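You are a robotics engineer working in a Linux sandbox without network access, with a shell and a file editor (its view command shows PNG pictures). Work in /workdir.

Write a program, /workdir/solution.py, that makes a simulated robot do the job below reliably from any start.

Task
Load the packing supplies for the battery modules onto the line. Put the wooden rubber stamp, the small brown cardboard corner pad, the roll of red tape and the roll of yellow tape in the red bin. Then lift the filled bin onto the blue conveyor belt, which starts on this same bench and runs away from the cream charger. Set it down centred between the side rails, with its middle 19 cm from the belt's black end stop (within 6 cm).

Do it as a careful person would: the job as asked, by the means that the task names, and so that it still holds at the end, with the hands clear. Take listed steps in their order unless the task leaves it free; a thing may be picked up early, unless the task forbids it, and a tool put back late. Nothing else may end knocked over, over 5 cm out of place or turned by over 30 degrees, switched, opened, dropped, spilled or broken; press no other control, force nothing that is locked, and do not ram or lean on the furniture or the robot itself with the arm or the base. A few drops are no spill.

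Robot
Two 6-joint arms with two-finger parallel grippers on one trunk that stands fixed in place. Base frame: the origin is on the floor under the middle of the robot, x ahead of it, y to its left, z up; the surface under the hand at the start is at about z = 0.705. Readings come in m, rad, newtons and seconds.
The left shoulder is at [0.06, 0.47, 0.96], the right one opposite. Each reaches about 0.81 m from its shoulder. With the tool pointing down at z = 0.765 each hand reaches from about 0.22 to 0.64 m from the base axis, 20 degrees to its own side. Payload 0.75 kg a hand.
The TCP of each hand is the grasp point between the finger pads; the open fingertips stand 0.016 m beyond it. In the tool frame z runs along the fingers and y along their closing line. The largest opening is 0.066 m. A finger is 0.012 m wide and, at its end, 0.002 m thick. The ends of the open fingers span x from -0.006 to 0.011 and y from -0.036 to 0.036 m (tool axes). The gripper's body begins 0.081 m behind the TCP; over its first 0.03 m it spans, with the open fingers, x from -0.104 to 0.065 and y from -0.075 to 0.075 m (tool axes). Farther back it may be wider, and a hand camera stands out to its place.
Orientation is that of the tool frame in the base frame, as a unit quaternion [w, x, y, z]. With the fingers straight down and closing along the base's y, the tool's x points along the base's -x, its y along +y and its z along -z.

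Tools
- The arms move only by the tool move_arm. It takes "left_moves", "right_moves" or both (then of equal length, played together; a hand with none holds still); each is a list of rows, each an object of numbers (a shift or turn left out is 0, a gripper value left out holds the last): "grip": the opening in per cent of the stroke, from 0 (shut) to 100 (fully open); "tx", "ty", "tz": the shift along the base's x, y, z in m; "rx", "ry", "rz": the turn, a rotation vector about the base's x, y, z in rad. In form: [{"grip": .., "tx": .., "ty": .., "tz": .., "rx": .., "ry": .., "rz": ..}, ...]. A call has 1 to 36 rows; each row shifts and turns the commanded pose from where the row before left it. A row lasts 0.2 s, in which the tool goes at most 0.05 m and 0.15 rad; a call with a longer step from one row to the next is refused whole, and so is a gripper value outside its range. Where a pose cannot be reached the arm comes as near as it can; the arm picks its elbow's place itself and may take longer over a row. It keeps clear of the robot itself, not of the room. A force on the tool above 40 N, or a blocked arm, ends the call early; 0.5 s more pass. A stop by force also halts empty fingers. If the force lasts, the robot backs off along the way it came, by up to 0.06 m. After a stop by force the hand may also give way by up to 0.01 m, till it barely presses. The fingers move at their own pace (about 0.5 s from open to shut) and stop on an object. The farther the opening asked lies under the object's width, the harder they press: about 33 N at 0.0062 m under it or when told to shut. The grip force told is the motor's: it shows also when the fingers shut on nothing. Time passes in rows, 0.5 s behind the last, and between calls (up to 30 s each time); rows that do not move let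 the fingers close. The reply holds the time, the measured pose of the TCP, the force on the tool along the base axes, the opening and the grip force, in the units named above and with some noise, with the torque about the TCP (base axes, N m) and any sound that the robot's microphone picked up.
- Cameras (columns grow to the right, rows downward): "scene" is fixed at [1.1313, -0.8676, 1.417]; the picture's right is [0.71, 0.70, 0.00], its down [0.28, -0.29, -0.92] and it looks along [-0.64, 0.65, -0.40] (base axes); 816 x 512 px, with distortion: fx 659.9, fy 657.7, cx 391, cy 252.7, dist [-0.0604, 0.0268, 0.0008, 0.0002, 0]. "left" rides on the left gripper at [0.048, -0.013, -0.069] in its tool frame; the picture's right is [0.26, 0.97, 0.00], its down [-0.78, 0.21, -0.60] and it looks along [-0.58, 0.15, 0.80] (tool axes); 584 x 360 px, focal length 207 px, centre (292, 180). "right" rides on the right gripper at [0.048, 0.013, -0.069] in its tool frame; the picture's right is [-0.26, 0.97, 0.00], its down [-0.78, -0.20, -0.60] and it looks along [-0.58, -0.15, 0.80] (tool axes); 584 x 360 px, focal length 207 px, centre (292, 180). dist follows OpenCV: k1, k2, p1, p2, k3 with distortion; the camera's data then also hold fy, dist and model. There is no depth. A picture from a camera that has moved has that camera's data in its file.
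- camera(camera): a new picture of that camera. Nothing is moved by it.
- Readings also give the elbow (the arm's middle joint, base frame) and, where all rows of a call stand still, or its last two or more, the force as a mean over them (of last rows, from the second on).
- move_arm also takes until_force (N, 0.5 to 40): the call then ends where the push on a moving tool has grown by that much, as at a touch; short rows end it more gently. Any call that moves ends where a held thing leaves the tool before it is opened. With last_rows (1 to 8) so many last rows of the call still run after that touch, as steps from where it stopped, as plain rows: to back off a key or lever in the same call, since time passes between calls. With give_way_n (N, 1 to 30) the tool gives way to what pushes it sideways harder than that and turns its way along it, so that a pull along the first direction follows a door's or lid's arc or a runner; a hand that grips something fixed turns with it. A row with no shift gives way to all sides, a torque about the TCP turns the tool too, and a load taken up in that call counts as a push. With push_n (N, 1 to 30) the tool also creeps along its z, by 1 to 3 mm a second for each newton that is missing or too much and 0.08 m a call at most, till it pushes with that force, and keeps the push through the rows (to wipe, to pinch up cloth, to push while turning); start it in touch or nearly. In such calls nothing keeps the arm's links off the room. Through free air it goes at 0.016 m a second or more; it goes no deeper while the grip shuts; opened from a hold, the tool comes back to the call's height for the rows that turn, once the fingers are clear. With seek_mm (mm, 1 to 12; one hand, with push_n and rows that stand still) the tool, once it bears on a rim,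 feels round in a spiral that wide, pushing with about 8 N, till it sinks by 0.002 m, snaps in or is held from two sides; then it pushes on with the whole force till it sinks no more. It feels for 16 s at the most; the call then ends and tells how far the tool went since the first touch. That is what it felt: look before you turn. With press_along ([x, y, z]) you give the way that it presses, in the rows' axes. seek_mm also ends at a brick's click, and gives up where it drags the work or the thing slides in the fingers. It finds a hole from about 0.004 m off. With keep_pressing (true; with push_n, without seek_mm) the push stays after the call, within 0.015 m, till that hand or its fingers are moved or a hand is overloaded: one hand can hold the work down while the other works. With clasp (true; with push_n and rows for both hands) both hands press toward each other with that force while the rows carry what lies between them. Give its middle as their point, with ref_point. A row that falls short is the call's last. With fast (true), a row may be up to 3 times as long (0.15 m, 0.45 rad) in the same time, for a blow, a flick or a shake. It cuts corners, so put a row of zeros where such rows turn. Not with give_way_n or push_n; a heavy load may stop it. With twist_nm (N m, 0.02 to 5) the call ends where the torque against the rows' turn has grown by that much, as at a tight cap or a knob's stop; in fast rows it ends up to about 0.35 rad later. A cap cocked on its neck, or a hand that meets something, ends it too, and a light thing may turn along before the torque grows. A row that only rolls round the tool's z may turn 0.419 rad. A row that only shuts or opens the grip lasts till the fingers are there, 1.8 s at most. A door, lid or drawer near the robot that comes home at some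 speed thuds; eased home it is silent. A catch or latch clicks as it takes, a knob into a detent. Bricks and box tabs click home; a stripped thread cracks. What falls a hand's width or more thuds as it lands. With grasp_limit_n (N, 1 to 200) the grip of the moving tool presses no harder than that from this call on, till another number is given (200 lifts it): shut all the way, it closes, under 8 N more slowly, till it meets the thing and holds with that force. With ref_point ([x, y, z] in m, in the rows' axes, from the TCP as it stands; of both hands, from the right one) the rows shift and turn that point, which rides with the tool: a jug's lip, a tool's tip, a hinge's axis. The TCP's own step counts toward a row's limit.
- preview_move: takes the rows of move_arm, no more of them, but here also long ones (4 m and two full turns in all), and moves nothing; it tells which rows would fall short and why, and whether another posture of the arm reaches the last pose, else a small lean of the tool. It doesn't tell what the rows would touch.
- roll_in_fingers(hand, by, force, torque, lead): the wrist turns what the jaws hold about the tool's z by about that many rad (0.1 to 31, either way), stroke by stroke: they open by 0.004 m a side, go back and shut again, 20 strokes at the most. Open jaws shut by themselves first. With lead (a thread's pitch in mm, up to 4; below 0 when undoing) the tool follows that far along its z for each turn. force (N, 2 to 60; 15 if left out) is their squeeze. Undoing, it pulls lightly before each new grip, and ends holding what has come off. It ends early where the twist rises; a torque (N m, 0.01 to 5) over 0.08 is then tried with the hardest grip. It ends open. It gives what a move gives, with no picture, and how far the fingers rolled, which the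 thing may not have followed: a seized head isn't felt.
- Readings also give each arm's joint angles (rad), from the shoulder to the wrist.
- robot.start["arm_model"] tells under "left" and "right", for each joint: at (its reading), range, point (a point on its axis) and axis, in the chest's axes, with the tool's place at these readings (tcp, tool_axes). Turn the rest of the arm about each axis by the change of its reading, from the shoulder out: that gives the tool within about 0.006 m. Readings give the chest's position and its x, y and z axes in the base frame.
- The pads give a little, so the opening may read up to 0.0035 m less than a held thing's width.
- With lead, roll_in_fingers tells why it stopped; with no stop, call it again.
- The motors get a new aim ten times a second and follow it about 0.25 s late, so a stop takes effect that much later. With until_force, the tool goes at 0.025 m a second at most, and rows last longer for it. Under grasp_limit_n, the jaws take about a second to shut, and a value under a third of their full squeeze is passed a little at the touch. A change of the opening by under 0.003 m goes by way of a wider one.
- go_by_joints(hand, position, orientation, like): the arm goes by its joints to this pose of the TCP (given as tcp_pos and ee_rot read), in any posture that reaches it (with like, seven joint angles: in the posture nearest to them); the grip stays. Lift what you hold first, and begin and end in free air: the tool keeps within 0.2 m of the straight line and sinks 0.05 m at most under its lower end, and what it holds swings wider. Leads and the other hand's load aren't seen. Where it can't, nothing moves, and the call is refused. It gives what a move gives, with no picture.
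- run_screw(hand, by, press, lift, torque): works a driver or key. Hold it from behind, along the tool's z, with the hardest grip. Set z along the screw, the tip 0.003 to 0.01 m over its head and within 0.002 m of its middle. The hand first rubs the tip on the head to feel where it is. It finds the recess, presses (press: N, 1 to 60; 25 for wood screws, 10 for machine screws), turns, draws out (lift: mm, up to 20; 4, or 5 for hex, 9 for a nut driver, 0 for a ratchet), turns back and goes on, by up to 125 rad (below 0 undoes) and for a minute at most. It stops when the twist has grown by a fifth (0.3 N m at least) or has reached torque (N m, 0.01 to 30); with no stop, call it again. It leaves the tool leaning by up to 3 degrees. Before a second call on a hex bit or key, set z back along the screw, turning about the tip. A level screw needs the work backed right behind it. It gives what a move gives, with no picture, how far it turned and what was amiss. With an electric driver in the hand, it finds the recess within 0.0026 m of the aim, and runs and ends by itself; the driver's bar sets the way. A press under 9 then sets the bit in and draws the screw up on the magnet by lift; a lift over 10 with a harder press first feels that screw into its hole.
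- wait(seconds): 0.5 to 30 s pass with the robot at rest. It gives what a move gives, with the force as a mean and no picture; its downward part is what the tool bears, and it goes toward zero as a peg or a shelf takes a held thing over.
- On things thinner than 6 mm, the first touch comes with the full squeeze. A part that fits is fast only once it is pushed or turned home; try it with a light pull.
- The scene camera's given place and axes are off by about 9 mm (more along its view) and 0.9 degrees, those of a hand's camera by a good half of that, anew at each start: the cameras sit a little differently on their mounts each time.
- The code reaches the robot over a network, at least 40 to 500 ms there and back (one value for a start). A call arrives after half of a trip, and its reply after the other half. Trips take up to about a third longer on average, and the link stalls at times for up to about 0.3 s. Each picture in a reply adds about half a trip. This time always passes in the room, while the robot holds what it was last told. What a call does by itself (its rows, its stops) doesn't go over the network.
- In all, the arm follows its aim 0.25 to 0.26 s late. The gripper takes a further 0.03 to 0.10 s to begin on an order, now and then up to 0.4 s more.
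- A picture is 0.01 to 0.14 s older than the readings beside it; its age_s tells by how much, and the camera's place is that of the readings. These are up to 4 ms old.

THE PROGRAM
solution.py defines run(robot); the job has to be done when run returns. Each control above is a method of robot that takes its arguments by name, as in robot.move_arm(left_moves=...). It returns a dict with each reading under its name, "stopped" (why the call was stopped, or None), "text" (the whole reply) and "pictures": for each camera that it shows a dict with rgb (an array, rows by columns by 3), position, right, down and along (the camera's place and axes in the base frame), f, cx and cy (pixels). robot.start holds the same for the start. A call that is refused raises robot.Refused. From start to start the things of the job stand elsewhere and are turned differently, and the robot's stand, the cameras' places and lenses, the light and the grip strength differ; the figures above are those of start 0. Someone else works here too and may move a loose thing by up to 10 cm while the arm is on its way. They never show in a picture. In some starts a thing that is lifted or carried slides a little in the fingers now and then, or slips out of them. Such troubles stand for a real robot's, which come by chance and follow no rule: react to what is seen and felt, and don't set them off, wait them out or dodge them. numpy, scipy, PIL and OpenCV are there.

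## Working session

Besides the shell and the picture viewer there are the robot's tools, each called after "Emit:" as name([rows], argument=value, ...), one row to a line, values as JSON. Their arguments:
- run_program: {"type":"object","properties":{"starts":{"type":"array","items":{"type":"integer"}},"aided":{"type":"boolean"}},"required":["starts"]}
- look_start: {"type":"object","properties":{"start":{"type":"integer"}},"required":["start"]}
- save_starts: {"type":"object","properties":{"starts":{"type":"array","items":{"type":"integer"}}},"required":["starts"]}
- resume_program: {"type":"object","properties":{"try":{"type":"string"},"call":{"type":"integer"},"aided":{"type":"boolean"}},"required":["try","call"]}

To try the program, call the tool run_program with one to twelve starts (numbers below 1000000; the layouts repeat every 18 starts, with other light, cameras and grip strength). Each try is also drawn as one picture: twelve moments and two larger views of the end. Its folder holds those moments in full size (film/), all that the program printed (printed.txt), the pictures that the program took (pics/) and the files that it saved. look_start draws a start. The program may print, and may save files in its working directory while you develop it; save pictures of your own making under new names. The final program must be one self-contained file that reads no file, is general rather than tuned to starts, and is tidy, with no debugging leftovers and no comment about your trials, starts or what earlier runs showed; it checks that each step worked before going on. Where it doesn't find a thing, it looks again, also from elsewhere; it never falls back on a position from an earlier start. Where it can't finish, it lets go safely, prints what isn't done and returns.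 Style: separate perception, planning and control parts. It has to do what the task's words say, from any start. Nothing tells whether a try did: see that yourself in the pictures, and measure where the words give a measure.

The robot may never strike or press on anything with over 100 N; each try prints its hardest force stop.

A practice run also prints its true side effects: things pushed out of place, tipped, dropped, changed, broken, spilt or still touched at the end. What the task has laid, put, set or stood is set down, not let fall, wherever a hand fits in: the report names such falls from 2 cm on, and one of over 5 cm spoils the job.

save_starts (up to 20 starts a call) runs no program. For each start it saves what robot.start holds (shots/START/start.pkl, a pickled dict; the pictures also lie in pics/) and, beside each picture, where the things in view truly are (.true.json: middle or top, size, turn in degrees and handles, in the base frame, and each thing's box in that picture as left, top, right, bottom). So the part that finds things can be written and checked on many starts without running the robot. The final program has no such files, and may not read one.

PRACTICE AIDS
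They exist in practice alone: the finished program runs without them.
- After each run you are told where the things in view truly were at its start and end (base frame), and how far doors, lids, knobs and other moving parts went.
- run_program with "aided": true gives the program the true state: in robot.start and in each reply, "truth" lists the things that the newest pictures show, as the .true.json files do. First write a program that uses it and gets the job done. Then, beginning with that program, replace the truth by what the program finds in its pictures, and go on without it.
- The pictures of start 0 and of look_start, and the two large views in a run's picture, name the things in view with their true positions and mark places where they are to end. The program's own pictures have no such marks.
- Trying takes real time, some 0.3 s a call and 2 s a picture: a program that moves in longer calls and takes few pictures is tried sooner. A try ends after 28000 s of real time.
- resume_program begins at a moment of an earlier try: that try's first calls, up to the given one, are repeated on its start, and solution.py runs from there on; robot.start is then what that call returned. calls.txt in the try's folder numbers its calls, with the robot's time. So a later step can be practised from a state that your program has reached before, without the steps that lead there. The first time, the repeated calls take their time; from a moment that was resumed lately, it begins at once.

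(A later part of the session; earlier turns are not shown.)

```bash
cd /workdir/dev; ls; wc -l parts/*; cat parts/a_geometry* parts/b_models*
```

```text
a.py
b.py
build.py
c.py
col.py
core.py
d.py
e.py
f.py
fing.py
g.py
h.py
harness.py
i.py
lay.py
m0.png
m1.png
m2.png
o1.txt
o2.txt
parts
poses.pkl
replay.py
sub.py
summ.py
t1.py
t2.py
t3.py
t4.py
t5.py
t6.py
t7.py
t8.py
tab.py
tools.py
util.py
v1_first_full.py
vis.py
z.png
z.py
z2.png
  121 parts/a_geometry.py
  216 parts/b_models.py
  538 parts/c_perception.py
  298 parts/d_planning.py
   85 parts/e_control.py
  219 parts/f_job.py
 1477 total
"""Load the packing supplies into the red bin, then set the bin on the conveyor.

The file has six parts: geometry, models, perception, planning, control and the job itself.
Poses are 4 x 4 matrices in the base frame, twists are a rotation vector followed by a shift,
lengths are in metres and angles in radians.
"""
from collections import namedtuple
from functools import lru_cache

import cv2
import numpy as np
from numpy.linalg import inv, norm
from scipy.ndimage import map_coordinates
from scipy.spatial import ConvexHull
from scipy.spatial.transform import Rotation

# ======================================================================================
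# Geometry
# ======================================================================================

X, Y, Z = np.eye(3)
DEG = np.pi / 180


def unit(v):
    return v / np.maximum(norm(v, axis=-1, keepdims=True), 1e-12)


def dot(a, b):
    return (a * b).sum(-1)


def wrap(angle):
    return (angle + np.pi) % (2 * np.pi) - np.pi


def combinations(*values):
    """Every combination of the given values, one to a row."""
    return np.stack(np.meshgrid(*values, indexing="ij"), -1).reshape(-1, len(values)).astype(float)


def steps(radius, step):
    """Evenly spaced values from -radius to radius, zero among them."""
    count = int(radius / step + 1e-6)
    return np.arange(-count, count + 1) * step


def pose(shift=(0, 0, 0), turn=(0, 0, 0)):
    """Poses from positions and rotation vectors."""
    shift, turn = np.broadcast_arrays(np.asarray(shift, float), np.asarray(turn, float))
    out = np.tile(np.eye(4), shift.shape[:-1] + (1, 1))
    out[..., :3, :3] = Rotation.from_rotvec(turn.reshape(-1, 3).copy()).as_matrix().reshape(turn.shape + (3,))
    out[..., :3, 3] = shift
    return out


def level_pose(position, yaw):
    return pose(position, np.multiply.outer(yaw, Z))


def origin(frame):
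    return frame[..., :3, 3]


def heading(frame):
    return np.arctan2(frame[..., 1, 0], frame[..., 0, 0])


def transform(frame, points):
    return points @ frame[..., :3, :3].swapaxes(-1, -2) + frame[..., None, :3, 3]


def raised(frame, height):
    return pose(np.multiply.outer(height, Z)) @ frame


def turned_about(point, turn):
    return pose(point, turn) @ pose(-np.asarray(point))


def nudged(frame, twist):
    return pose(twist[3:]) @ turned_about(origin(frame), twist[:3]) @ frame


def twist_between(a, b):
    return np.r_[Rotation.from_matrix(b[:3, :3] @ a[:3, :3].T).as_rotvec(), origin(b) - origin(a)]


def mismatch(a, b, lever=0.06):
    """How far apart two poses are; a turn counts as the way that it makes at the lever's end."""
    return norm(twist_between(a, b) * np.repeat((lever, 1), 3))


def circle(radius, z, count=32, centre=(0, 0)):
    angle = np.arange(count) * 2 * np.pi / count
    return np.c_[centre[0] + radius * np.cos(angle), centre[1] + radius * np.sin(angle), np.full(count, z)]


def lathe(profile, count=32, centre=(0, 0)):
    return np.vstack([circle(radius, z, count, centre) for radius, z in profile])


def rectangle(xs, ys, z):
    return np.array([(xs[0], ys[0], z), (xs[1], ys[0], z), (xs[1], ys[1], z), (xs[0], ys[1], z)], float)


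box = combinations


def along(a, b, step):
    """Points spread over the line from a to b."""
    count = max(1, round(norm(b - a) / step))
    return a + np.outer((np.arange(count) + 0.5) / count, b - a)


def footprint_distance(corners, xy):
    """How far the points xy lie outside the outline of the corners, seen from above."""
    lines = ConvexHull(corners[:, :2]).equations
    return (xy[..., :2] @ lines[:, :2].T + lines[:, 2]).max(-1)


# ======================================================================================
# Models of the things and of the robot
# ======================================================================================

BENCH_Z = 0.705
WORK_AREA = (0.2, 0.85), (-0.62, 0.68)
FULL_OPENING = 0.066
FINGER_REACH = 0.016
PAD_MIDDLE_X = 0.0033
WRIST_LENGTH, ARM_LENGTH = 0.2, 0.606
ROBOT_BASE = box((-0.2, 0.165), (-0.7, 0.7), (0, 0.83))
FINGERS_DOWN = np.diag([-1.0, 1.0, -1.0, 1.0])

Mark = namedtuple("Mark", "start end face outward cue")
Mark.__doc__ = "A straight colour edge on a face; its cue falls in the outward direction."

Handle = namedtuple("Handle", "opening widths points yaws depth max_lean slack", defaults=((), (0,), 0, 0, 0))
Handle.__doc__ = """How a thing is gripped: the opening to come with, the range of widths that tell a hold, points and tool yaws in the
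thing's frame, how far behind the fingertips it is held, how far the hand may lean, and how far it may stand off to one side."""


def border(corners, cue, sign=1):
    """Marks round a level polygon; the cue is high inside it, or outside for a negative sign."""
    return [Mark(a, b, Z, sign * np.cross(b - a, Z), cue) for a, b in zip(corners, np.roll(corners, -1, 0))]


class Shape:
    """Convex pieces with the edges that a camera can find on them. The origin lies under the middle.

    The pieces of `body` show against their background by `cue`; those of `bulk` only hide and obstruct.
    `probes` are points that show a cue at any yaw that the thing may have; `symmetry` counts the yaws at which it looks alike;
    `proof` is the share of the outline that a picture must show for the shape to count as found.
    """

    def __init__(self, body=(), bulk=(), cue=None, marks=(), step=0.005, probes=None, symmetry=1, handle=None, proof=0.55):
        self.pieces = [*body, *bulk]
        self.cue, self.probes, self.symmetry, self.handle, self.proof = cue, probes, symmetry, handle, proof
        hulls = [ConvexHull(piece) for piece in self.pieces]
        self.planes = [np.unique(hull.equations.round(7), axis=0) for hull in hulls]
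        self.body_count = len(body)
        # Each row of creases and marks holds a point, the tangent there and two more directions.
        self.creases = np.array([row for hull in hulls[:len(body)] for row in self._creases(hull, step)]).reshape(-1, 4, 3)
        dots = [(point, mark) for mark in marks for point in along(np.array(mark.start), np.array(mark.end), step)]
        self.marks = np.array([(p, unit(np.subtract(m.end, m.start)), m.face, m.outward) for p, m in dots]).reshape(-1, 4, 3)
        self.mark_cues = np.array([mark.cue for _, mark in dots], str)
        self.radius = norm(np.vstack([self.creases[:, 0], self.marks[:, 0], X * 0])[:, :2], axis=1).max()
        self.height = max((piece[:, 2].max() for piece in self.pieces), default=0.0)
        self.is_flat = self.height < 0.025
        points = np.vstack([np.empty((0, 3)), *body, self.creases[:, 0]])
        self.skin = points[np.unique(np.floor(points / 0.012), axis=0, return_index=True)[1]]

    @staticmethod
    def _creases(hull, step):
        normals = hull.equations[:, :3]
        for face, (triangle, neighbours) in enumerate(zip(hull.simplices, hull.neighbors)):
            for corner, other in enumerate(neighbours):
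                if other > face and normals[face] @ normals[other] < 0.9999:
                    a, b = hull.points[np.delete(triangle, corner)]
                    yield from ((point, unit(b - a), normals[face], normals[other]) for point in along(a, b, step))


PALLET_HALF, PALLET_HEIGHT = 0.2, 0.066
# The long sides of the outer boards are as bright as their tops, so those edges count only from above or behind.
PALLET_BOARDS = (-0.2, -0.0767), (-0.0617, 0.0617), (0.0767, 0.2)
PALLET = Shape(
    bulk=[box((-PALLET_HALF, PALLET_HALF), (-PALLET_HALF, PALLET_HALF), (0, PALLET_HEIGHT))], step=0.012, proof=0.35,
    probes={"pine": box((-0.18, -0.1, 0, 0.1, 0.18), (-0.18, -0.09, 0, 0.09, 0.18), [PALLET_HEIGHT])},
    marks=[mark._replace(face=0.3 * Z - unit(mark.outward)) if abs(mark.start[0] + mark.end[0]) == 2 * PALLET_HALF else mark
           for xs in PALLET_BOARDS for mark in border(rectangle(xs, (-PALLET_HALF, PALLET_HALF), PALLET_HEIGHT), "board")])

# The conveyor's origin lies under the place where the middle of the bin is to stand.
BELT_HEIGHT, END_STOP_Y, RAIL_X = 0.055, -0.19, 0.118
CONVEYOR = Shape(
    bulk=[box((-0.155, 0.155), (-0.2, 0.6), (0, BELT_HEIGHT)),
          box((-RAIL_X, RAIL_X), (END_STOP_Y - 0.02, END_STOP_Y), (0.07, 0.08)),
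          box((-RAIL_X - 0.005, -RAIL_X), (-0.215, 0.6), (0, 0.118)),
          box((RAIL_X, RAIL_X + 0.005), (-0.215, 0.6), (0, 0.075)),
          box((-0.165, -RAIL_X), (-0.145, -0.105), (0, 0.16)),
          box((RAIL_X, 0.14), (-0.14, -0.11), (0, 0.16))],
    marks=[Mark((-0.11, -0.17, BELT_HEIGHT), (-0.11, 0.0, BELT_HEIGHT), X, -X, "blue"),
           Mark((-RAIL_X, -0.17, 0.118), (-RAIL_X, 0.0, 0.118), -X, -X, "blue"),
           Mark((0.11, -0.17, BELT_HEIGHT), (0.11, 0.0, BELT_HEIGHT), -X, X, "blue"),
           Mark((RAIL_X, -0.17, 0.075), (RAIL_X, 0.0, 0.075), X, X, "blue"),
           Mark((-0.1, -0.193, BELT_HEIGHT), (0.1, -0.193, BELT_HEIGHT), Y, -Y, "blue"),
           Mark((-0.1, END_STOP_Y, 0.08), (0.1, END_STOP_Y, 0.08), -Y, -Y, "blue")],
    cue="blue", step=0.008, proof=0.65,
    probes={"blue": box((-0.05, 0, 0.05), (-0.13, -0.08, 0), [BELT_HEIGHT]), "dark": box(steps(0.08, 0.02), [-0.2], [0.08])})

CHARGER = Shape(
    body=[lathe([(0.053, 0.05), (0.053, 0.068)], centre=(-0.052, y)) for y in (-0.08, 0.08)], cue="dark", step=0.01,
    bulk=[box((-0.125, 0.12), (-0.17, 0.17), (0, 0.05)), box((-0.09, 0.09), (0.17, 0.181), (0, 0.045)),
          lathe([(0.019, 0.05), (0.019, 0.079)], 12, (0.055, 0.105))],
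    marks=border(rectangle((0.04, 0.09), (-0.152, 0.03), 0.051), "dark"),
    probes={"dark": circle(0.049, 0.062, 12, (-0.052, 0.08))})

BIN_X, BIN_Y, BIN_HEIGHT, BIN_FRONT, BIN_WALL = 0.083, 0.138, 0.12, 0.063, 0.004
BIN_GRIP_DEPTH, BIN_SAG = 0.035, 5 * DEG
BIN = Shape(
    body=[box((-BIN_X, BIN_WALL - BIN_X), (-BIN_Y, BIN_Y), (0, BIN_HEIGHT)),
          box((BIN_X - BIN_WALL, BIN_X), (-BIN_Y, BIN_Y), (0, BIN_HEIGHT)),
          box((-BIN_X, BIN_X), (BIN_Y - BIN_WALL, BIN_Y), (0, BIN_HEIGHT)),
          box((-BIN_X, BIN_X), (-BIN_Y, BIN_WALL - BIN_Y), (0, BIN_FRONT)),
          box((-BIN_X, BIN_X), (-BIN_Y, BIN_Y), (0, BIN_WALL))],
    cue="red", step=0.008, probes={"red": lathe([(0.07, 0.01), (0.04, 0.05)], 8)}, handle=Handle(0.05, (0.0012, 0.012)))

PAD = Shape(
    body=[box((-0.045, 0.045), (-0.025, 0.025), (0, 0.018))], cue="card", step=0.004, symmetry=2,
    probes={"card": lathe([(0.018, 0.018), (0.008, 0.018)], 6)},
    handle=Handle(0.063, (0.042, 0.057), np.outer((0, -0.02, 0.02), X) + 0.012 * Z, depth=0.005, max_lean=8 * DEG, slack=0.003))

STAMP_PIECES = [box((-0.03, 0.03), (-0.0145, 0.0145), (0.001, 0.017)),
                lathe([(0.007, 0.017), (0.007, 0.04)], 12),
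                lathe([(0.008, 0.04), (0.0145, 0.053), (0.0158, 0.062), (0.013, 0.071), (0.006, 0.076)], 16)]
STAMP = Shape(
    body=STAMP_PIECES, cue="wood", step=0.004, symmetry=2, probes={"wood": lathe([(0.008, 0.062), (0.008, 0.016)], 6)},
    handle=Handle(0.056, (0.018, 0.036), [0.062 * Z], np.arange(6) * 30 * DEG, depth=0.018))
STAMP_LYING = Shape(
    body=[transform(pose((-0.032, 0, 0.015), 120 * DEG * unit(X + Y + Z)), piece) for piece in STAMP_PIECES],
    cue="wood", step=0.004, probes={"wood": circle(0.004, 0.015, 6)},
    handle=Handle(0.045, (0.008, 0.03), [0.014 * Z], [0, np.pi], depth=0.009, max_lean=8 * DEG))


def tape_shape(colour):
    """A roll lying flat. It is pinched by its wall, with one finger in the core."""
    return Shape(
        body=[lathe([(0.031, 0), (0.031, 0.019)])], cue=colour, step=0.006, symmetry=24,
        marks=border(circle(0.019, 0.019), colour, -1), probes={colour: circle(0.025, 0.019, 12)},
        handle=Handle(0.036, (0.007, 0.022), np.outer((-0.0245, 0.0245), Y) + 0.011 * Z, depth=0.006, max_lean=16 * DEG))


@lru_cache(None)
def gripper_shape(sign, opening):
    """The gripper in its tool frame; sign is 1 for the left hand and -1 for the right one."""
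    tip = np.vstack([rectangle((-0.0015, 0.0085), (0, 0.0025), FINGER_REACH), rectangle((-0.022, 0.021), (0.005, 0.026), -0.04)])
    root = np.vstack([rectangle((-0.022, 0.024), (0.004, 0.026), -0.035), rectangle((-0.026, 0.028), (0.002, 0.03), -0.081)])
    fingers = [(piece + opening / 2 * Y) * (1, side, 1) for piece in (tip, root) for side in (-1, 1)]
    rail = box((-0.018, 0.022), (-0.074, 0.074), (-0.105, -0.081))
    wrist = box((-0.03, 0.03), (-0.03, 0.03), (-WRIST_LENGTH - 0.03, -0.105))
    bracket = np.array([(x, y, z) for x, z in ((-0.058, -0.113), (-0.096, -0.097), (-0.106, -0.12), (-0.068, -0.138))
                        for y in (-0.023, 0.023)])
    camera = box((0.044, 0.065), (-0.003 * sign, -0.023 * sign), (-0.09, -0.068))
    return Shape(body=[*fingers, rail, wrist, bracket, camera], step=0.012)


def fingertip_shape():
    """The edges of the open fingers that the hand's own camera sees against the room."""
    marks = []
    for side in (-1, 1):
        near, far, outer, near_root, outer_root = (np.array([
            (-0.0014, 0, FINGER_REACH), (0.0081, 0, FINGER_REACH), (0.0081, 0.0024, FINGER_REACH),
            (-0.022, 0.0058, -0.04), (0.0145, 0.0158, -0.015)]) + FULL_OPENING / 2 * Y) * (1, side, 1)
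        marks += [Mark(near, near_root, -side * Y, -X, "dark"), Mark(outer, outer_root, X, side * Y, "dark"),
                  Mark(near, far, -side * Y, Z, "dark")]
    return Shape(marks=marks, step=0.002)


class Thing:
    """Something in the room. It may lie in several ways, each with a shape of its own."""

    def __init__(self, name, *forms, frame=None, loose=True):
        self.name, self.forms, self.shape, self.frame, self.loose = name, forms, forms[0], frame, loose
        self.missing = frame is None
        self.seen = False

    def nudge(self, twist):
        if self.frame is not None:
            self.frame = nudged(self.frame, twist)

    def pieces(self):
        return [transform(self.frame, piece) for piece in self.shape.pieces]

    def depth(self, eye, rays, body_only=False):
        """How far each ray goes from the eye till it meets the thing; pieces round the eye are left out."""
        eye, rays = (eye - origin(self.frame)) @ self.frame[:3, :3], rays @ self.frame[:3, :3]
        depth = np.full(len(rays), np.inf)
        for planes in self.shape.planes[:self.shape.body_count if body_only else None]:
            height, rate = planes[:, :3] @ eye + planes[:, 3], rays @ planes[:, :3].T
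            if height.max() > 0:
                crossing = -height / np.where(abs(rate) < 1e-9, 1e-9, rate)
                enter, leave = np.where(rate < 0, crossing, 0).max(1), np.where(rate >= 0, crossing, np.inf).min(1)
                depth = np.where(enter < leave, np.minimum(depth, enter), depth)
        return depth


class Chain:
    """The kinematics of one arm, by its six moving joints."""
    JOINTS = [0, 1, 3, 4, 5, 6]

    def __init__(self, model, chest):
        self.rest = np.array(model["at"])[self.JOINTS]
        self.axes = unit(np.array(model["axis"])[self.JOINTS])
        self.points = np.array(model["point"])[self.JOINTS] + chest
        self.tool = pose(np.add(model["tcp"], chest), Rotation.from_matrix(np.transpose(model["tool_axes"])).as_rotvec())
        self.shoulder = self.points[1]

    def forward(self, angles):
        """The tool's pose, its Jacobian and the places of the joints."""
        frame, axes, points = np.eye(4), [], []
        for axis, point, link in zip(self.axes, self.points, turned_about(self.points, self.axes * (angles - self.rest)[:, None])):
            axes.append(frame[:3, :3] @ axis)
            points.append(frame[:3, :3] @ point + origin(frame))
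            frame = frame @ link
        tool = frame @ self.tool
        return tool, np.hstack([axes, np.cross(axes, origin(tool) - points)]).T, np.array(points)

    def inverse(self, goal, angles):
        """The joint angles next to the given ones that bring the tool to the goal."""
        for _ in range(30):
            tool, jacobian, _ = self.forward(angles)
            change = np.linalg.solve(jacobian.T @ jacobian + 1e-6 * np.eye(6), jacobian.T @ twist_between(tool, goal))
            angles = angles + change / max(1.0, abs(change).max() / 0.3)
            if abs(change).max() < 1e-3:
                break
        return angles
```

```bash
cd /workdir/dev; cat parts/c_perception*
```

```text
# ======================================================================================
# Perception
# ======================================================================================

def ramp(value, low, high):
    return np.clip((value - low) / (high - low), 0, 1)


def likeness(*differences):
    return 1 - np.minimum(1, np.sqrt(sum(difference ** 2 for difference in differences)))


# Cues run from 0 to 1. They are drawn from log(red / green), log(green / blue) and log(green / white).
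CUES = {
    "red": lambda r, y, g: ramp(r - 0.5 * np.maximum(y, 0), 0.05, 0.6),
    "yellow": lambda r, y, g: ramp(y - np.maximum(r, 0), 0.05, 0.5),
    "blue": lambda r, y, g: ramp(-y, 0.05, 0.4),
    "card": lambda r, y, g: likeness((r - 0.21) / 0.2, (y - 0.21) / 0.2, np.maximum(0, g + 0.35) / 0.45),
    "wood": lambda r, y, g: likeness((r - 0.27) / 0.27, (y - 0.34) / 0.32),
    "pine": lambda r, y, g: ramp(r + y, 0.04, 0.12) * ramp(-abs(r - y), -0.3, -0.15),
    "board": lambda r, y, g: 0.7 * ramp(g + r, -0.9, 0.1) + 0.3 * likeness((r - 0.08) / 0.11, (y - 0.09) / 0.11),
    "dark": lambda r, y, g: ramp(-g - np.maximum(0, np.maximum(r, -y)), 0.35, 1.35),
}

Edges = namedtuple("Edges", "points pixels normals gains cues")
Edges.__doc__ = "Outline points, their pixels and outward normals, the normal pixel shift for a shift of the point, their cues."


def subset(edges, index):
    return Edges(*(field[index] for field in edges))


def log_colour(rgb):
    return np.log(cv2.GaussianBlur(rgb.astype(np.float32), (0, 0), 0.8) + 10)


def white_of(pictures):
    """The log colour of the bright neutral surfaces in one camera's pictures."""
    colours = np.vstack([log_colour(picture["rgb"])[::3, ::3].reshape(-1, 3) for picture in pictures])
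    colours = colours[colours[:, 1] > np.percentile(colours[:, 1], 90) - 0.5]
    tints, cast = colours - colours[:, 1:2], np.zeros(3)
    for tolerance in (0.2, 0.08, 0.05):
        neutral = abs(tints - cast).max(1) < tolerance
        cast = np.median(tints[neutral], axis=0)
    return cast + np.percentile(colours[neutral, 1], 70)


def stated_frame(picture):
    axes = np.transpose([picture["right"], picture["down"], picture["along"]])
    return pose(picture["position"], Rotation.from_matrix(axes).as_rotvec())


class View:
    """One picture, seen through the present estimate of its camera's pose."""

    def __init__(self, picture, camera):
        self.camera = camera
        self.size = np.array(picture["rgb"].shape[1::-1])
        self.matrix = np.array([[picture["f"], 0, picture["cx"]], [0, picture.get("fy", picture["f"]), picture["cy"]], [0, 0, 1.0]])
        self.distortion = np.array(picture.get("dist", np.zeros(5)), float)
        logs = log_colour(picture["rgb"]) - camera.white
        red, green, blue = np.moveaxis(logs, -1, 0)
        self.colour = np.exp([red, green, blue])
        self.cues = np.array([cue(red - green, green - blue, green) for cue in CUES.values()], np.float32)

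    @property
    def eye(self):
        return origin(self.camera.frame)

    def project(self, points):
        """Pixels of the points; those behind the camera land far outside the picture."""
        x, y, z = np.moveaxis((points - self.eye) @ self.camera.frame[:3, :3], -1, 0)
        x, y = np.where(z > 0.01, x, 10) / np.maximum(z, 0.01), y / np.maximum(z, 0.01)
        if self.distortion.any():
            k1, k2, p1, p2, k3 = self.distortion
            r2 = np.minimum(x * x + y * y, 1)
            scale = 1 + r2 * (k1 + r2 * (k2 + r2 * k3))
            x, y = x * scale + 2 * p1 * x * y + p2 * (r2 + 2 * x * x), y * scale + p1 * (r2 + 2 * y * y) + 2 * p2 * x * y
        return np.stack([x, y], -1) * self.matrix.diagonal()[:2] + self.matrix[:2, 2] - 0.5

    def rays(self, pixels):
        plane = cv2.undistortPoints((pixels + 0.5).reshape(-1, 1, 2), self.matrix, self.distortion).reshape(-1, 2)
        return unit(np.c_[plane, np.ones(len(plane))]) @ self.camera.frame[:3, :3].T

    def holds(self, pixels, margin=1):
        u, v = pixels[..., 0], pixels[..., 1]
        return (u > margin) & (v > margin) & (u < self.size[0] - 1 - margin) & (v < self.size[1] - 1 - margin)

    def cue_at(self, cues, pixels):
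        index = np.clip(pixels + 0.5, 0, self.size - 1).astype(int)
        return self.cues[cues, index[..., 1], index[..., 0]]

    def unhidden(self, points, things):
        rays, distance = unit(points - self.eye), norm(points - self.eye, axis=1)
        return np.all([thing.depth(self.eye, rays) > distance - 0.004 for thing in things] + [distance > 0], axis=0)

    def outline(self, thing, others=(), whole=False):
        """The thing's edges in the picture, and the share that they make of all that face the camera."""
        shape, eye = thing.shape, (self.eye - origin(thing.frame)) @ thing.frame[:3, :3]
        facing = dot((eye - shape.creases[:, 0])[:, None], shape.creases[:, 2:])
        creases = shape.creases[facing[:, 0] * facing[:, 1] < 0]
        shown = dot(eye - shape.marks[:, 0], shape.marks[:, 2]) > 0
        rows = np.vstack([creases, shape.marks[shown]])
        painted = np.arange(len(rows)) >= len(creases)
        cues = np.array([list(CUES).index(cue) for cue in [shape.cue] * len(creases) + list(shape.mark_cues[shown])], int)
        across = unit(np.cross(rows[:, 0] - eye, rows[:, 1]))
        across *= np.sign(dot(across, rows[:, 3] + rows[:, 2] * ~painted[:, None]))[:, None]
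        points = transform(thing.frame, rows[:, 0])
        tangents, across = rows[:, 1] @ thing.frame[:3, :3].T, across @ thing.frame[:3, :3].T

        rays, aside = unit(points - self.eye), across * 2.5 / self.matrix[0, 0]
        keep = self.unhidden(points, [thing]) & (painted | np.isinf(thing.depth(self.eye, unit(rays + aside), True)))
        total = max(1, keep.sum())
        pixels = self.project(points)
        keep &= whole | self.holds(pixels, 3)
        distance = norm(points - self.eye, axis=1)
        for other in others:
            if other is not thing and keep.any():
                inner, outer = (other.depth(self.eye, unit(rays + side * aside)) for side in (-1.2, 1.2))
                keep &= self.unhidden(points, [other]) & (np.minimum(inner, outer) > distance - 0.015)
                if other.shape.cue == shape.cue:
                    keep &= painted | np.isinf(outer)

        normals = unit(self.project(points + 1e-4 * tangents) - pixels)[:, ::-1] * (1, -1)
        gains = dot(self.project(points + 1e-4 * across) - pixels, normals)[:, None] / 1e-4
        return subset(Edges(points, pixels, normals * np.sign(gains), across * abs(gains), cues), keep), keep.sum() / total

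    def contrast(self, edges, moves, slack=0.0):
        """For each move of the edges, how well the cues fall across them, give or take slack metres."""
        if not len(edges.points):
            return np.zeros(len(moves))
        edges = subset(edges, slice(None, None, 1 + len(edges.points) // 120))
        pixels = self.project(transform(moves, edges.points))
        aside = edges.normals * np.clip(slack * norm(edges.gains, axis=1, keepdims=True), 2.0, 12.0)
        fall = self.cue_at(edges.cues, pixels - aside) - self.cue_at(edges.cues, pixels + aside)
        return (np.clip(fall / 0.45, -0.4, 1) * self.holds(pixels, 3)).mean(-1)

    def match(self, edges, reach):
        """How far along its normal each edge point finds its colour edge, and whether it finds one."""
        offsets = np.arange(-reach - 2, reach + 2.01, 0.5)
        lines = edges.pixels[:, None] + offsets[:, None] * edges.normals[:, None]
        where, inside = [lines[..., 1], lines[..., 0]], self.holds(lines)
        cue = map_coordinates(self.cues, [edges.cues[:, None] + 0 * offsets, *where], order=1, mode="nearest")
        fall = (cue[:, :-6] - cue[:, 6:]) * inside[:, :-6] * inside[:, 6:]
        offsets = offsets[3:-3]
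        best = np.argmax(np.minimum(fall, 0.5) * np.exp(-0.5 * (offsets / reach) ** 2) + 0.2 * fall, axis=1)
        found = (fall[np.arange(len(best)), best] > 0.12) & (best > 0) & (best < len(offsets) - 1)
        colour = np.array([map_coordinates(channel, where, order=1, mode="nearest") for channel in self.colour])
        steepness = ((colour[..., 2:-4] - colour[..., 4:-2]) ** 2).sum(0) * (abs(offsets - offsets[best, None]) <= 1.5)
        return dot(steepness, offsets) / np.maximum(steepness.sum(1), 1e-12), found

    def colouring(self, shape, frames, others=()):
        """How well the picture has the shape's colours at each of the poses; hidden probes count a little."""
        scores = []
        for cue, probes in shape.probes.items():
            points = transform(frames, probes)
            pixels = self.project(points)
            shown = self.holds(pixels) & self.unhidden(points.reshape(-1, 3), others).reshape(points.shape[:-1])
            scores.append(np.where(shown, self.cue_at(list(CUES).index(cue), pixels), 0.3).mean(-1))
        return np.min(scores, axis=0)

    def evidence(self, thing, others):
        """The share of the thing's outline that is in sight, and the share of that which the picture bears out."""
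        edges, shown = self.outline(thing, others)
        return (shown, self.match(edges, 3)[1].mean()) if len(edges.points) >= 8 else (0.0, 0.0)


class Estimator:
    """An error-state Kalman filter over blocks of six corrections each. A block takes its correction by nudge()."""

    def __init__(self, blocks):
        self.slots = {block: slice(6 * i, 6 * i + 6) for i, block in enumerate(blocks)}
        self.covariance = np.diag(np.concatenate(list(blocks.values())) ** 2)
        self.pending = np.zeros(len(self.covariance))

    def fade(self, block, keep, sigma):
        """Keep a share of what is known about the block, and add new uncertainty."""
        slot = self.slots[block]
        self.covariance[slot] *= keep
        self.covariance[:, slot] *= keep
        self.covariance[slot, slot] += np.diag(np.square(sigma))
        self.pending[slot] *= keep

    def shift(self, change):
        self.pending += change
        for block, slot in self.slots.items():
            block.nudge(change[slot])

    def spread(self, jacobians):
        """A matrix over all blocks from the matrices of some."""
        full = np.zeros((len(next(iter(jacobians.values()))), len(self.pending)))
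        for block, jacobian in jacobians.items():
            if block in self.slots:
                full[:, self.slots[block]] = jacobian
        return full

    def uncertainty(self, camera):
        jacobian = self.spread(camera.jacobians())
        return np.sqrt(np.diag(jacobian @ self.covariance @ jacobian.T))

    def explain(self, camera, twist):
        """Make the likeliest change that moves the camera by the twist."""
        jacobian = self.spread(camera.jacobians())
        self.shift(self.covariance @ jacobian.T @ np.linalg.solve(jacobian @ self.covariance @ jacobian.T, twist))

    def fit(self, view, things, others, reaches, commit=True):
        """Draw the camera and the things onto the picture's edges, searching ever fewer pixels away."""
        prior = information = inv(self.covariance)
        for reach in reaches:
            rows, offsets, weights = [], [], []
            by_camera = self.spread(view.camera.jacobians())
            for thing in things:
                edges = view.outline(thing, others)[0]
                if len(edges.points) >= 8:
                    offset, found = view.match(edges, reach)
                    edges = subset(edges, found)
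                    own, camera = (np.hstack([np.cross(edges.points - pivot, edges.gains), edges.gains])
                                   for pivot in (origin(thing.frame), view.eye))
                    rows.append(self.spread({thing: own}) - camera @ by_camera)
                    offsets.append(offset[found])
                    weights.append(np.full(found.sum(), min(1.0, 30 / len(found))))
            if not rows:
                break
            rows, offsets, weights = np.vstack(rows), np.concatenate(offsets), np.concatenate(weights)
            change = np.zeros(len(self.pending))
            for _ in range(5):
                trust = weights / (1 + ((offsets - rows @ change) / (0.4 * reach)) ** 2) ** 2
                information = rows.T @ (rows * trust[:, None]) + prior
                change = np.linalg.solve(information, rows.T @ (trust * offsets) - prior @ self.pending)
            self.shift(change)
        if commit:
            self.covariance = inv((information + information.T) / 2)
            self.pending[:] = 0


def sigmas(tilt, yaw, across, height):
    """Uncertainties of a twist, from degrees and millimetres."""
    return np.array([tilt * DEG, tilt * DEG, yaw * DEG, across / 1000, across / 1000, height / 1000])


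class FixedCamera:
    def __init__(self, frame, white):
        self.frame, self.white = frame, white

    def nudge(self, twist):
        self.frame = nudged(self.frame, twist)

    def jacobians(self):
        return {self: np.eye(6)}


class JointError:
    """What the true joint angles have more than their readings."""

    def __init__(self):
        self.angles = np.zeros(6)

    def nudge(self, change):
        self.angles = self.angles + change


class Hand:
    """Where a gripper and its camera truly are, and what the gripper holds."""
    BIAS_SIGMA = np.array([1.2, 1.2, 1.2, 3.5, 3.5, 3.5]) * DEG
    DRIFT_SIGMA = np.array([0.3, 0.35, 0.35, 0.6, 0.6, 0.6]) * DEG

    def __init__(self, side, start):
        self.side, self.sign = side, 1 if side == "left" else -1
        self.chain = Chain(start["arm_model"][side], start["chest position"])
        self.bias, self.drift = JointError(), JointError()
        self.white = self.held = self.hold = None
        self._solved = None, None
        self.read(start)
        self.angles_at_look = self.angles
        self.mount = inv(self.tool) @ stated_frame(start["pictures"][side])

    def read(self, reading):
        self.angles = np.array(reading[self.side + "_joint angles"])[Chain.JOINTS]
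        self.opening = reading[self.side + "_width"]

    @property
    def error(self):
        return self.bias.angles + self.drift.angles

    @property
    def feels_load(self):
        """Whether the opening is what it should be with the held thing between the fingers."""
        least, most = self.held.shape.handle.widths
        return least < self.opening < most

    def _kinematics(self):
        angles = self.angles + self.error
        if not np.array_equal(angles, self._solved[0]):
            self._solved = angles, self.chain.forward(angles)
        return self._solved[1]

    @property
    def tool(self):
        return self._kinematics()[0]

    @property
    def frame(self):
        return self.tool @ self.mount

    def jacobians(self):
        jacobian = self._kinematics()[1].copy()
        jacobian[3:] += np.cross(jacobian[:3].T, origin(self.frame) - origin(self.tool)).T
        return {self.bias: jacobian, self.drift: jacobian}

    def parts(self):
        """The gripper and the arm, as things that may stand in a camera's way."""
        shoulder, elbow, _, wrist = self._kinematics()[2][1:5]
        block = box(*[(-0.04, 0.04)] * 3)
        links = Shape(bulk=[np.vstack([a + block, b + block]) for a, b in ((shoulder, elbow), (elbow, wrist))])
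        return [Thing("gripper", gripper_shape(self.sign, round(self.opening, 3)), frame=self.tool), Thing("arm", links, frame=np.eye(4))]

    def calibrate(self, pictures):
        """Find the camera's colour cast, and its place on the gripper from the open fingers in its pictures."""
        self.white = white_of(pictures)
        camera = FixedCamera(self.mount, self.white)
        view = View(dict(pictures[0], rgb=np.max([picture["rgb"] for picture in pictures], axis=0)), camera)
        fingers = Thing("fingertips", fingertip_shape(), frame=np.eye(4))
        estimator = Estimator({camera: sigmas(0.3, 0.3, 4, 4)})
        shifts = combinations(*[steps(0.0135, 0.0015)] * 3)
        best = shifts[np.argmax(view.contrast(view.outline(fingers)[0], pose(-shifts), 0.001))]
        estimator.shift(np.r_[0, 0, 0, best])
        estimator.fit(view, [fingers], [], (6, 4, 3, 2))
        self.mount = camera.frame


class World:
    """All that is known about the room, kept up to date from pictures."""
    NEWLY_FOUND = sigmas(0.1, 10, 50, 1)
    SET_DOWN = sigmas(0.5, 8, 8, 1)
    IN_HAND = sigmas(5, 3, 6, 8)

    def __init__(self, start):
        self.hands = {side: Hand(side, start) for side in ("left", "right")}
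        picture = start["pictures"]["scene"]
        self.scene = FixedCamera(stated_frame(picture), white_of([picture]))
        self.pallet = Thing("pallet", PALLET, loose=False)
        self.conveyor = Thing("conveyor", CONVEYOR, loose=False)
        self.charger = Thing("charger", CHARGER, loose=False)
        self.bin = Thing("red bin", BIN)
        self.supplies = [Thing("rubber stamp", STAMP, STAMP_LYING), Thing("corner pad", PAD),
                         Thing("red tape", tape_shape("red")), Thing("yellow tape", tape_shape("yellow"))]
        self.things = [self.bin, self.pallet, self.conveyor, self.charger, *self.supplies]
        self.doubt()

    def doubt(self):
        """Keep the estimates, but trust them no more than at the start."""
        blocks = {self.scene: sigmas(0.9, 0.9, 12, 12), **{thing: self.NEWLY_FOUND for thing in self.things}}
        for hand in self.hands.values():
            blocks.update({hand.bias: hand.BIAS_SIGMA, hand.drift: hand.DRIFT_SIGMA})
        self.estimator = Estimator(blocks)

    # ---- What is where

    def placed(self, *leave_out):
        return [thing for thing in self.things if thing.frame is not None and thing not in leave_out]

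    def is_in_bin(self, thing):
        if thing.frame is None or thing is self.bin:
            return False
        x, y, z = origin(inv(self.bin.frame) @ thing.frame)
        return abs(x) < BIN_X and abs(y) < BIN_Y and -0.01 < z < BIN_FRONT

    @property
    def bin_is_full(self):
        return all(self.is_in_bin(item) for item in self.supplies)

    def riding_on(self, thing):
        """The thing and all that goes where it goes."""
        return [thing] + [item for item in self.supplies if thing is self.bin and thing.frame is not None and self.is_in_bin(item)]

    def floor_at(self, xy, thing):
        """The height at which the thing would rest with its middle at each xy."""
        floor = np.full(np.shape(xy)[:-1], BENCH_Z + PALLET_HEIGHT * (self.pallet.frame is None))
        for other in self.placed(*self.riding_on(thing)):
            if not other.loose or (thing in self.supplies and not other.missing and (other is self.bin or other.shape.is_flat)):
                piece = other.pieces()[-1 if other is self.bin else other.shape.body_count * (other is self.charger)]
                floor = np.where(footprint_distance(piece, xy) < 0, np.maximum(floor, piece[:, 2].max()), floor)
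        return floor if thing.loose else np.full_like(floor, BENCH_Z)

    def move(self, thing, frame):
        riders = self.riding_on(thing)[1:]
        for rider in riders:
            rider.frame = frame @ inv(thing.frame) @ rider.frame
        thing.frame = frame

    def read(self, reading):
        for hand in self.hands.values():
            hand.read(reading)
            if hand.held:
                self.move(hand.held, hand.tool @ hand.hold)

    def take(self, hand, thing):
        hand.held, hand.hold = thing, inv(hand.tool) @ thing.frame

    def let_go(self, hand):
        """The held thing comes to rest on what lies under it."""
        thing, hand.held = hand.held, None
        position = origin(thing.frame)
        self.move(thing, level_pose((*position[:2], self.floor_at(position[:2], thing)), heading(thing.frame)))
        for rider in self.riding_on(thing):
            self.estimator.fade(rider, 0, self.SET_DOWN)

    # ---- Pictures

    def digest(self, picture, camera, focus=None):
        """Bring the camera and the things into line with a picture; the focus is searched for with more care."""
        view = View(picture, camera)
        carried = [rider for hand in self.hands.values() if hand.held for rider in self.riding_on(hand.held)]
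        self._age(camera)
        landmarks = [thing for thing in self.placed(focus, *carried, *self.supplies) if not thing.missing]
        if landmarks and camera is not self.scene:
            self._aim(view, landmarks)
        self.estimator.fit(view, landmarks, self._screens(), (9, 6, 4), commit=False)
        for thing in self.things:
            if thing in self.supplies and self.pallet.frame is None:
                break
            thing.seen = thing is focus if thing in carried else self._track(view, thing, thing is focus)
            if thing.seen and thing not in landmarks and thing not in self.supplies:
                self.estimator.fit(view, [t for t in self.things if t is thing or t in landmarks], self._screens(), (9, 6), commit=False)
        self.estimator.fit(view, [thing for thing in self.things if thing.seen], self._screens(), (5, 3, 2, 2))
        return view

    def digest_carried_bin(self, picture, hand):
        """Measure how the bin hangs in the hand; tell whether it is there."""
        contents = {item: inv(self.bin.frame) @ item.frame for item in self.riding_on(self.bin)[1:]}
        self.estimator.fade(self.bin, 0, self.IN_HAND)
        view = self.digest(picture, self.scene, self.bin)
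        for item, place in contents.items():
            item.frame = self.bin.frame @ place
        hand.hold = inv(hand.tool) @ self.bin.frame
        return view.evidence(self.bin, self._screens())[1] > 0.55

    def _screens(self):
        return [thing for thing in self.placed() if not thing.missing] + self._robot

    def _age(self, camera):
        """Let what is known grow a little stale, and the hand's error change with its posture."""
        self._robot = [part for hand in self.hands.values() for part in hand.parts()]
        for thing in self.placed():
            self.estimator.fade(thing, 1, sigmas(0.02, 0.7, 1.2, 0.1) if thing.loose else sigmas(0.005, 0.03, 0.2, 0.02))
        if camera is not self.scene:
            keep = np.exp(-norm(camera.angles - camera.angles_at_look) - 0.02)
            self.estimator.fade(camera.drift, keep, np.sqrt(1 - keep ** 2) * camera.DRIFT_SIGMA)
            camera.drift.angles, camera.angles_at_look = keep * camera.drift.angles, camera.angles

    def _aim(self, view, landmarks):
        """While the camera's direction is poorly known, try out turns of it."""
        span = 3 * self.estimator.uncertainty(view.camera)[:3].max()
        if span > 3.5 * DEG:
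            turns = combinations(*[steps(min(span, 9 * DEG), DEG)] * 3)
            moves = turned_about(view.eye, -turns)
            outlines = [view.outline(thing, self._screens())[0] for thing in landmarks]
            score = sum(view.contrast(edges, moves, 0.006) * np.sqrt(len(edges.points)) for edges in outlines)
            self.estimator.explain(view.camera, np.r_[turns[np.argmax(score - norm(turns, axis=1))], 0, 0, 0])

    def _track(self, view, thing, wanted):
        """Find the thing near its last place, else anywhere in the picture; tell whether it is seen."""
        shown = 0.0
        if thing.frame is not None:
            shown, agreed = view.evidence(thing, self._screens())
            if not thing.missing and not wanted and (shown < 0.4 or agreed > 0.5):
                return shown > 0.1 and agreed > 0.5
            trial = self._search(view, thing, thing.shape, thing.frame, 0.024, 24 * DEG if thing.loose else 0, self._screens())[1]
            in_sight, agreed = view.evidence(trial, self._screens_for(thing))
            if in_sight > (0.5 if thing.missing else 0.15) and agreed > 0.6:
                twist = twist_between(thing.frame, trial.frame)
                self.estimator.fade(thing, 1, abs(twist) / 2)
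                self.estimator.shift(self.estimator.spread({thing: twist[None]})[0])
                thing.missing = False
                return True
        trial = self._detect(view, thing)
        if trial:
            thing.shape, thing.missing = trial.shape, False
            self.move(thing, trial.frame)
            self.estimator.fade(thing, 0, self.NEWLY_FOUND)
        elif shown > 0.5 and thing.loose:
            thing.missing = True
        return bool(trial)

    def _screens_for(self, thing):
        return [other for other in self._screens() if other is not thing]

    def _detect(self, view, thing):
        """The best place for the thing in the whole picture, if any is good enough."""
        screens, best, best_score = self._screens_for(thing), None, 0.22
        for shape in thing.forms:
            radius = 0.028 if thing in self.supplies else 0.09
            for seed in self._seeds(view, thing, shape, radius, screens):
                spread = np.pi / shape.symmetry if thing.loose else 10 * DEG
                score, trial = self._search(view, thing, shape, pose(seed), radius, spread)
                if score > 0.15:
                    shown, agreed = view.evidence(trial, screens)
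                    score = view.contrast(view.outline(trial, screens)[0], np.eye(4)[None])[0] * np.sqrt(shown)
                    colouring = view.colouring(shape, trial.frame, screens)
                    score *= np.sqrt(colouring)
                    if score > best_score and colouring > 0.42 and agreed > 0.65 and shown * agreed > shape.proof:
                        best, best_score = trial, score
        return best

    def _seeds(self, view, thing, shape, spacing, screens):
        """Places, a spacing apart, where the picture has the colour that the shape would have there."""
        xy = combinations(*(np.arange(*limits, 0.008) for limits in WORK_AREA))
        places = np.c_[xy, self.floor_at(xy, thing)]
        score = view.colouring(shape, pose(places))
        places, seeds = places[np.argsort(-score)[:(score > 0.4).sum()]], []
        if thing in self.supplies:
            places = places[view.unhidden(places + shape.height * Z, screens)]
        while len(places) and len(seeds) < 60:
            seeds.append(places[0])
            places = places[norm(places - places[0], axis=1) > spacing]
        return seeds

    def _search(self, view, thing, shape, frame, radius, spread, screens=()):
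        """Slide and turn the shape on its floor, in ever finer steps, to where its outline fits best."""
        cell = min(radius / 6, 0.01)
        screens = [other for other in screens if other is not thing]
        for _ in range(3):
            shifts = combinations(steps(radius, cell), steps(radius, cell), [0])
            shifts = shifts[norm(shifts, axis=1) < radius * 1.05]
            angle = 1.4 * cell / shape.radius
            best = -np.inf, frame
            for yaw in sorted(steps(spread + angle / 2, angle), key=abs) if shape.symmetry < 24 else [0]:
                turned = turned_about(origin(frame), yaw * Z) @ frame
                edges = view.outline(Thing(thing.name, shape, frame=turned), screens, whole=not screens)[0]
                scores = view.contrast(edges, pose(shifts), 0.7 * cell) - 0.3 * norm(shifts, axis=1)
                if scores.max() > best[0]:
                    best = scores.max(), pose(shifts[scores.argmax()]) @ turned
            frame, radius, spread, cell = best[1], 1.2 * cell, 0.7 * angle, cell / 2.5
            if best[0] < 0.15:
                break
        return best[0], Thing(thing.name, shape, frame=frame)
```

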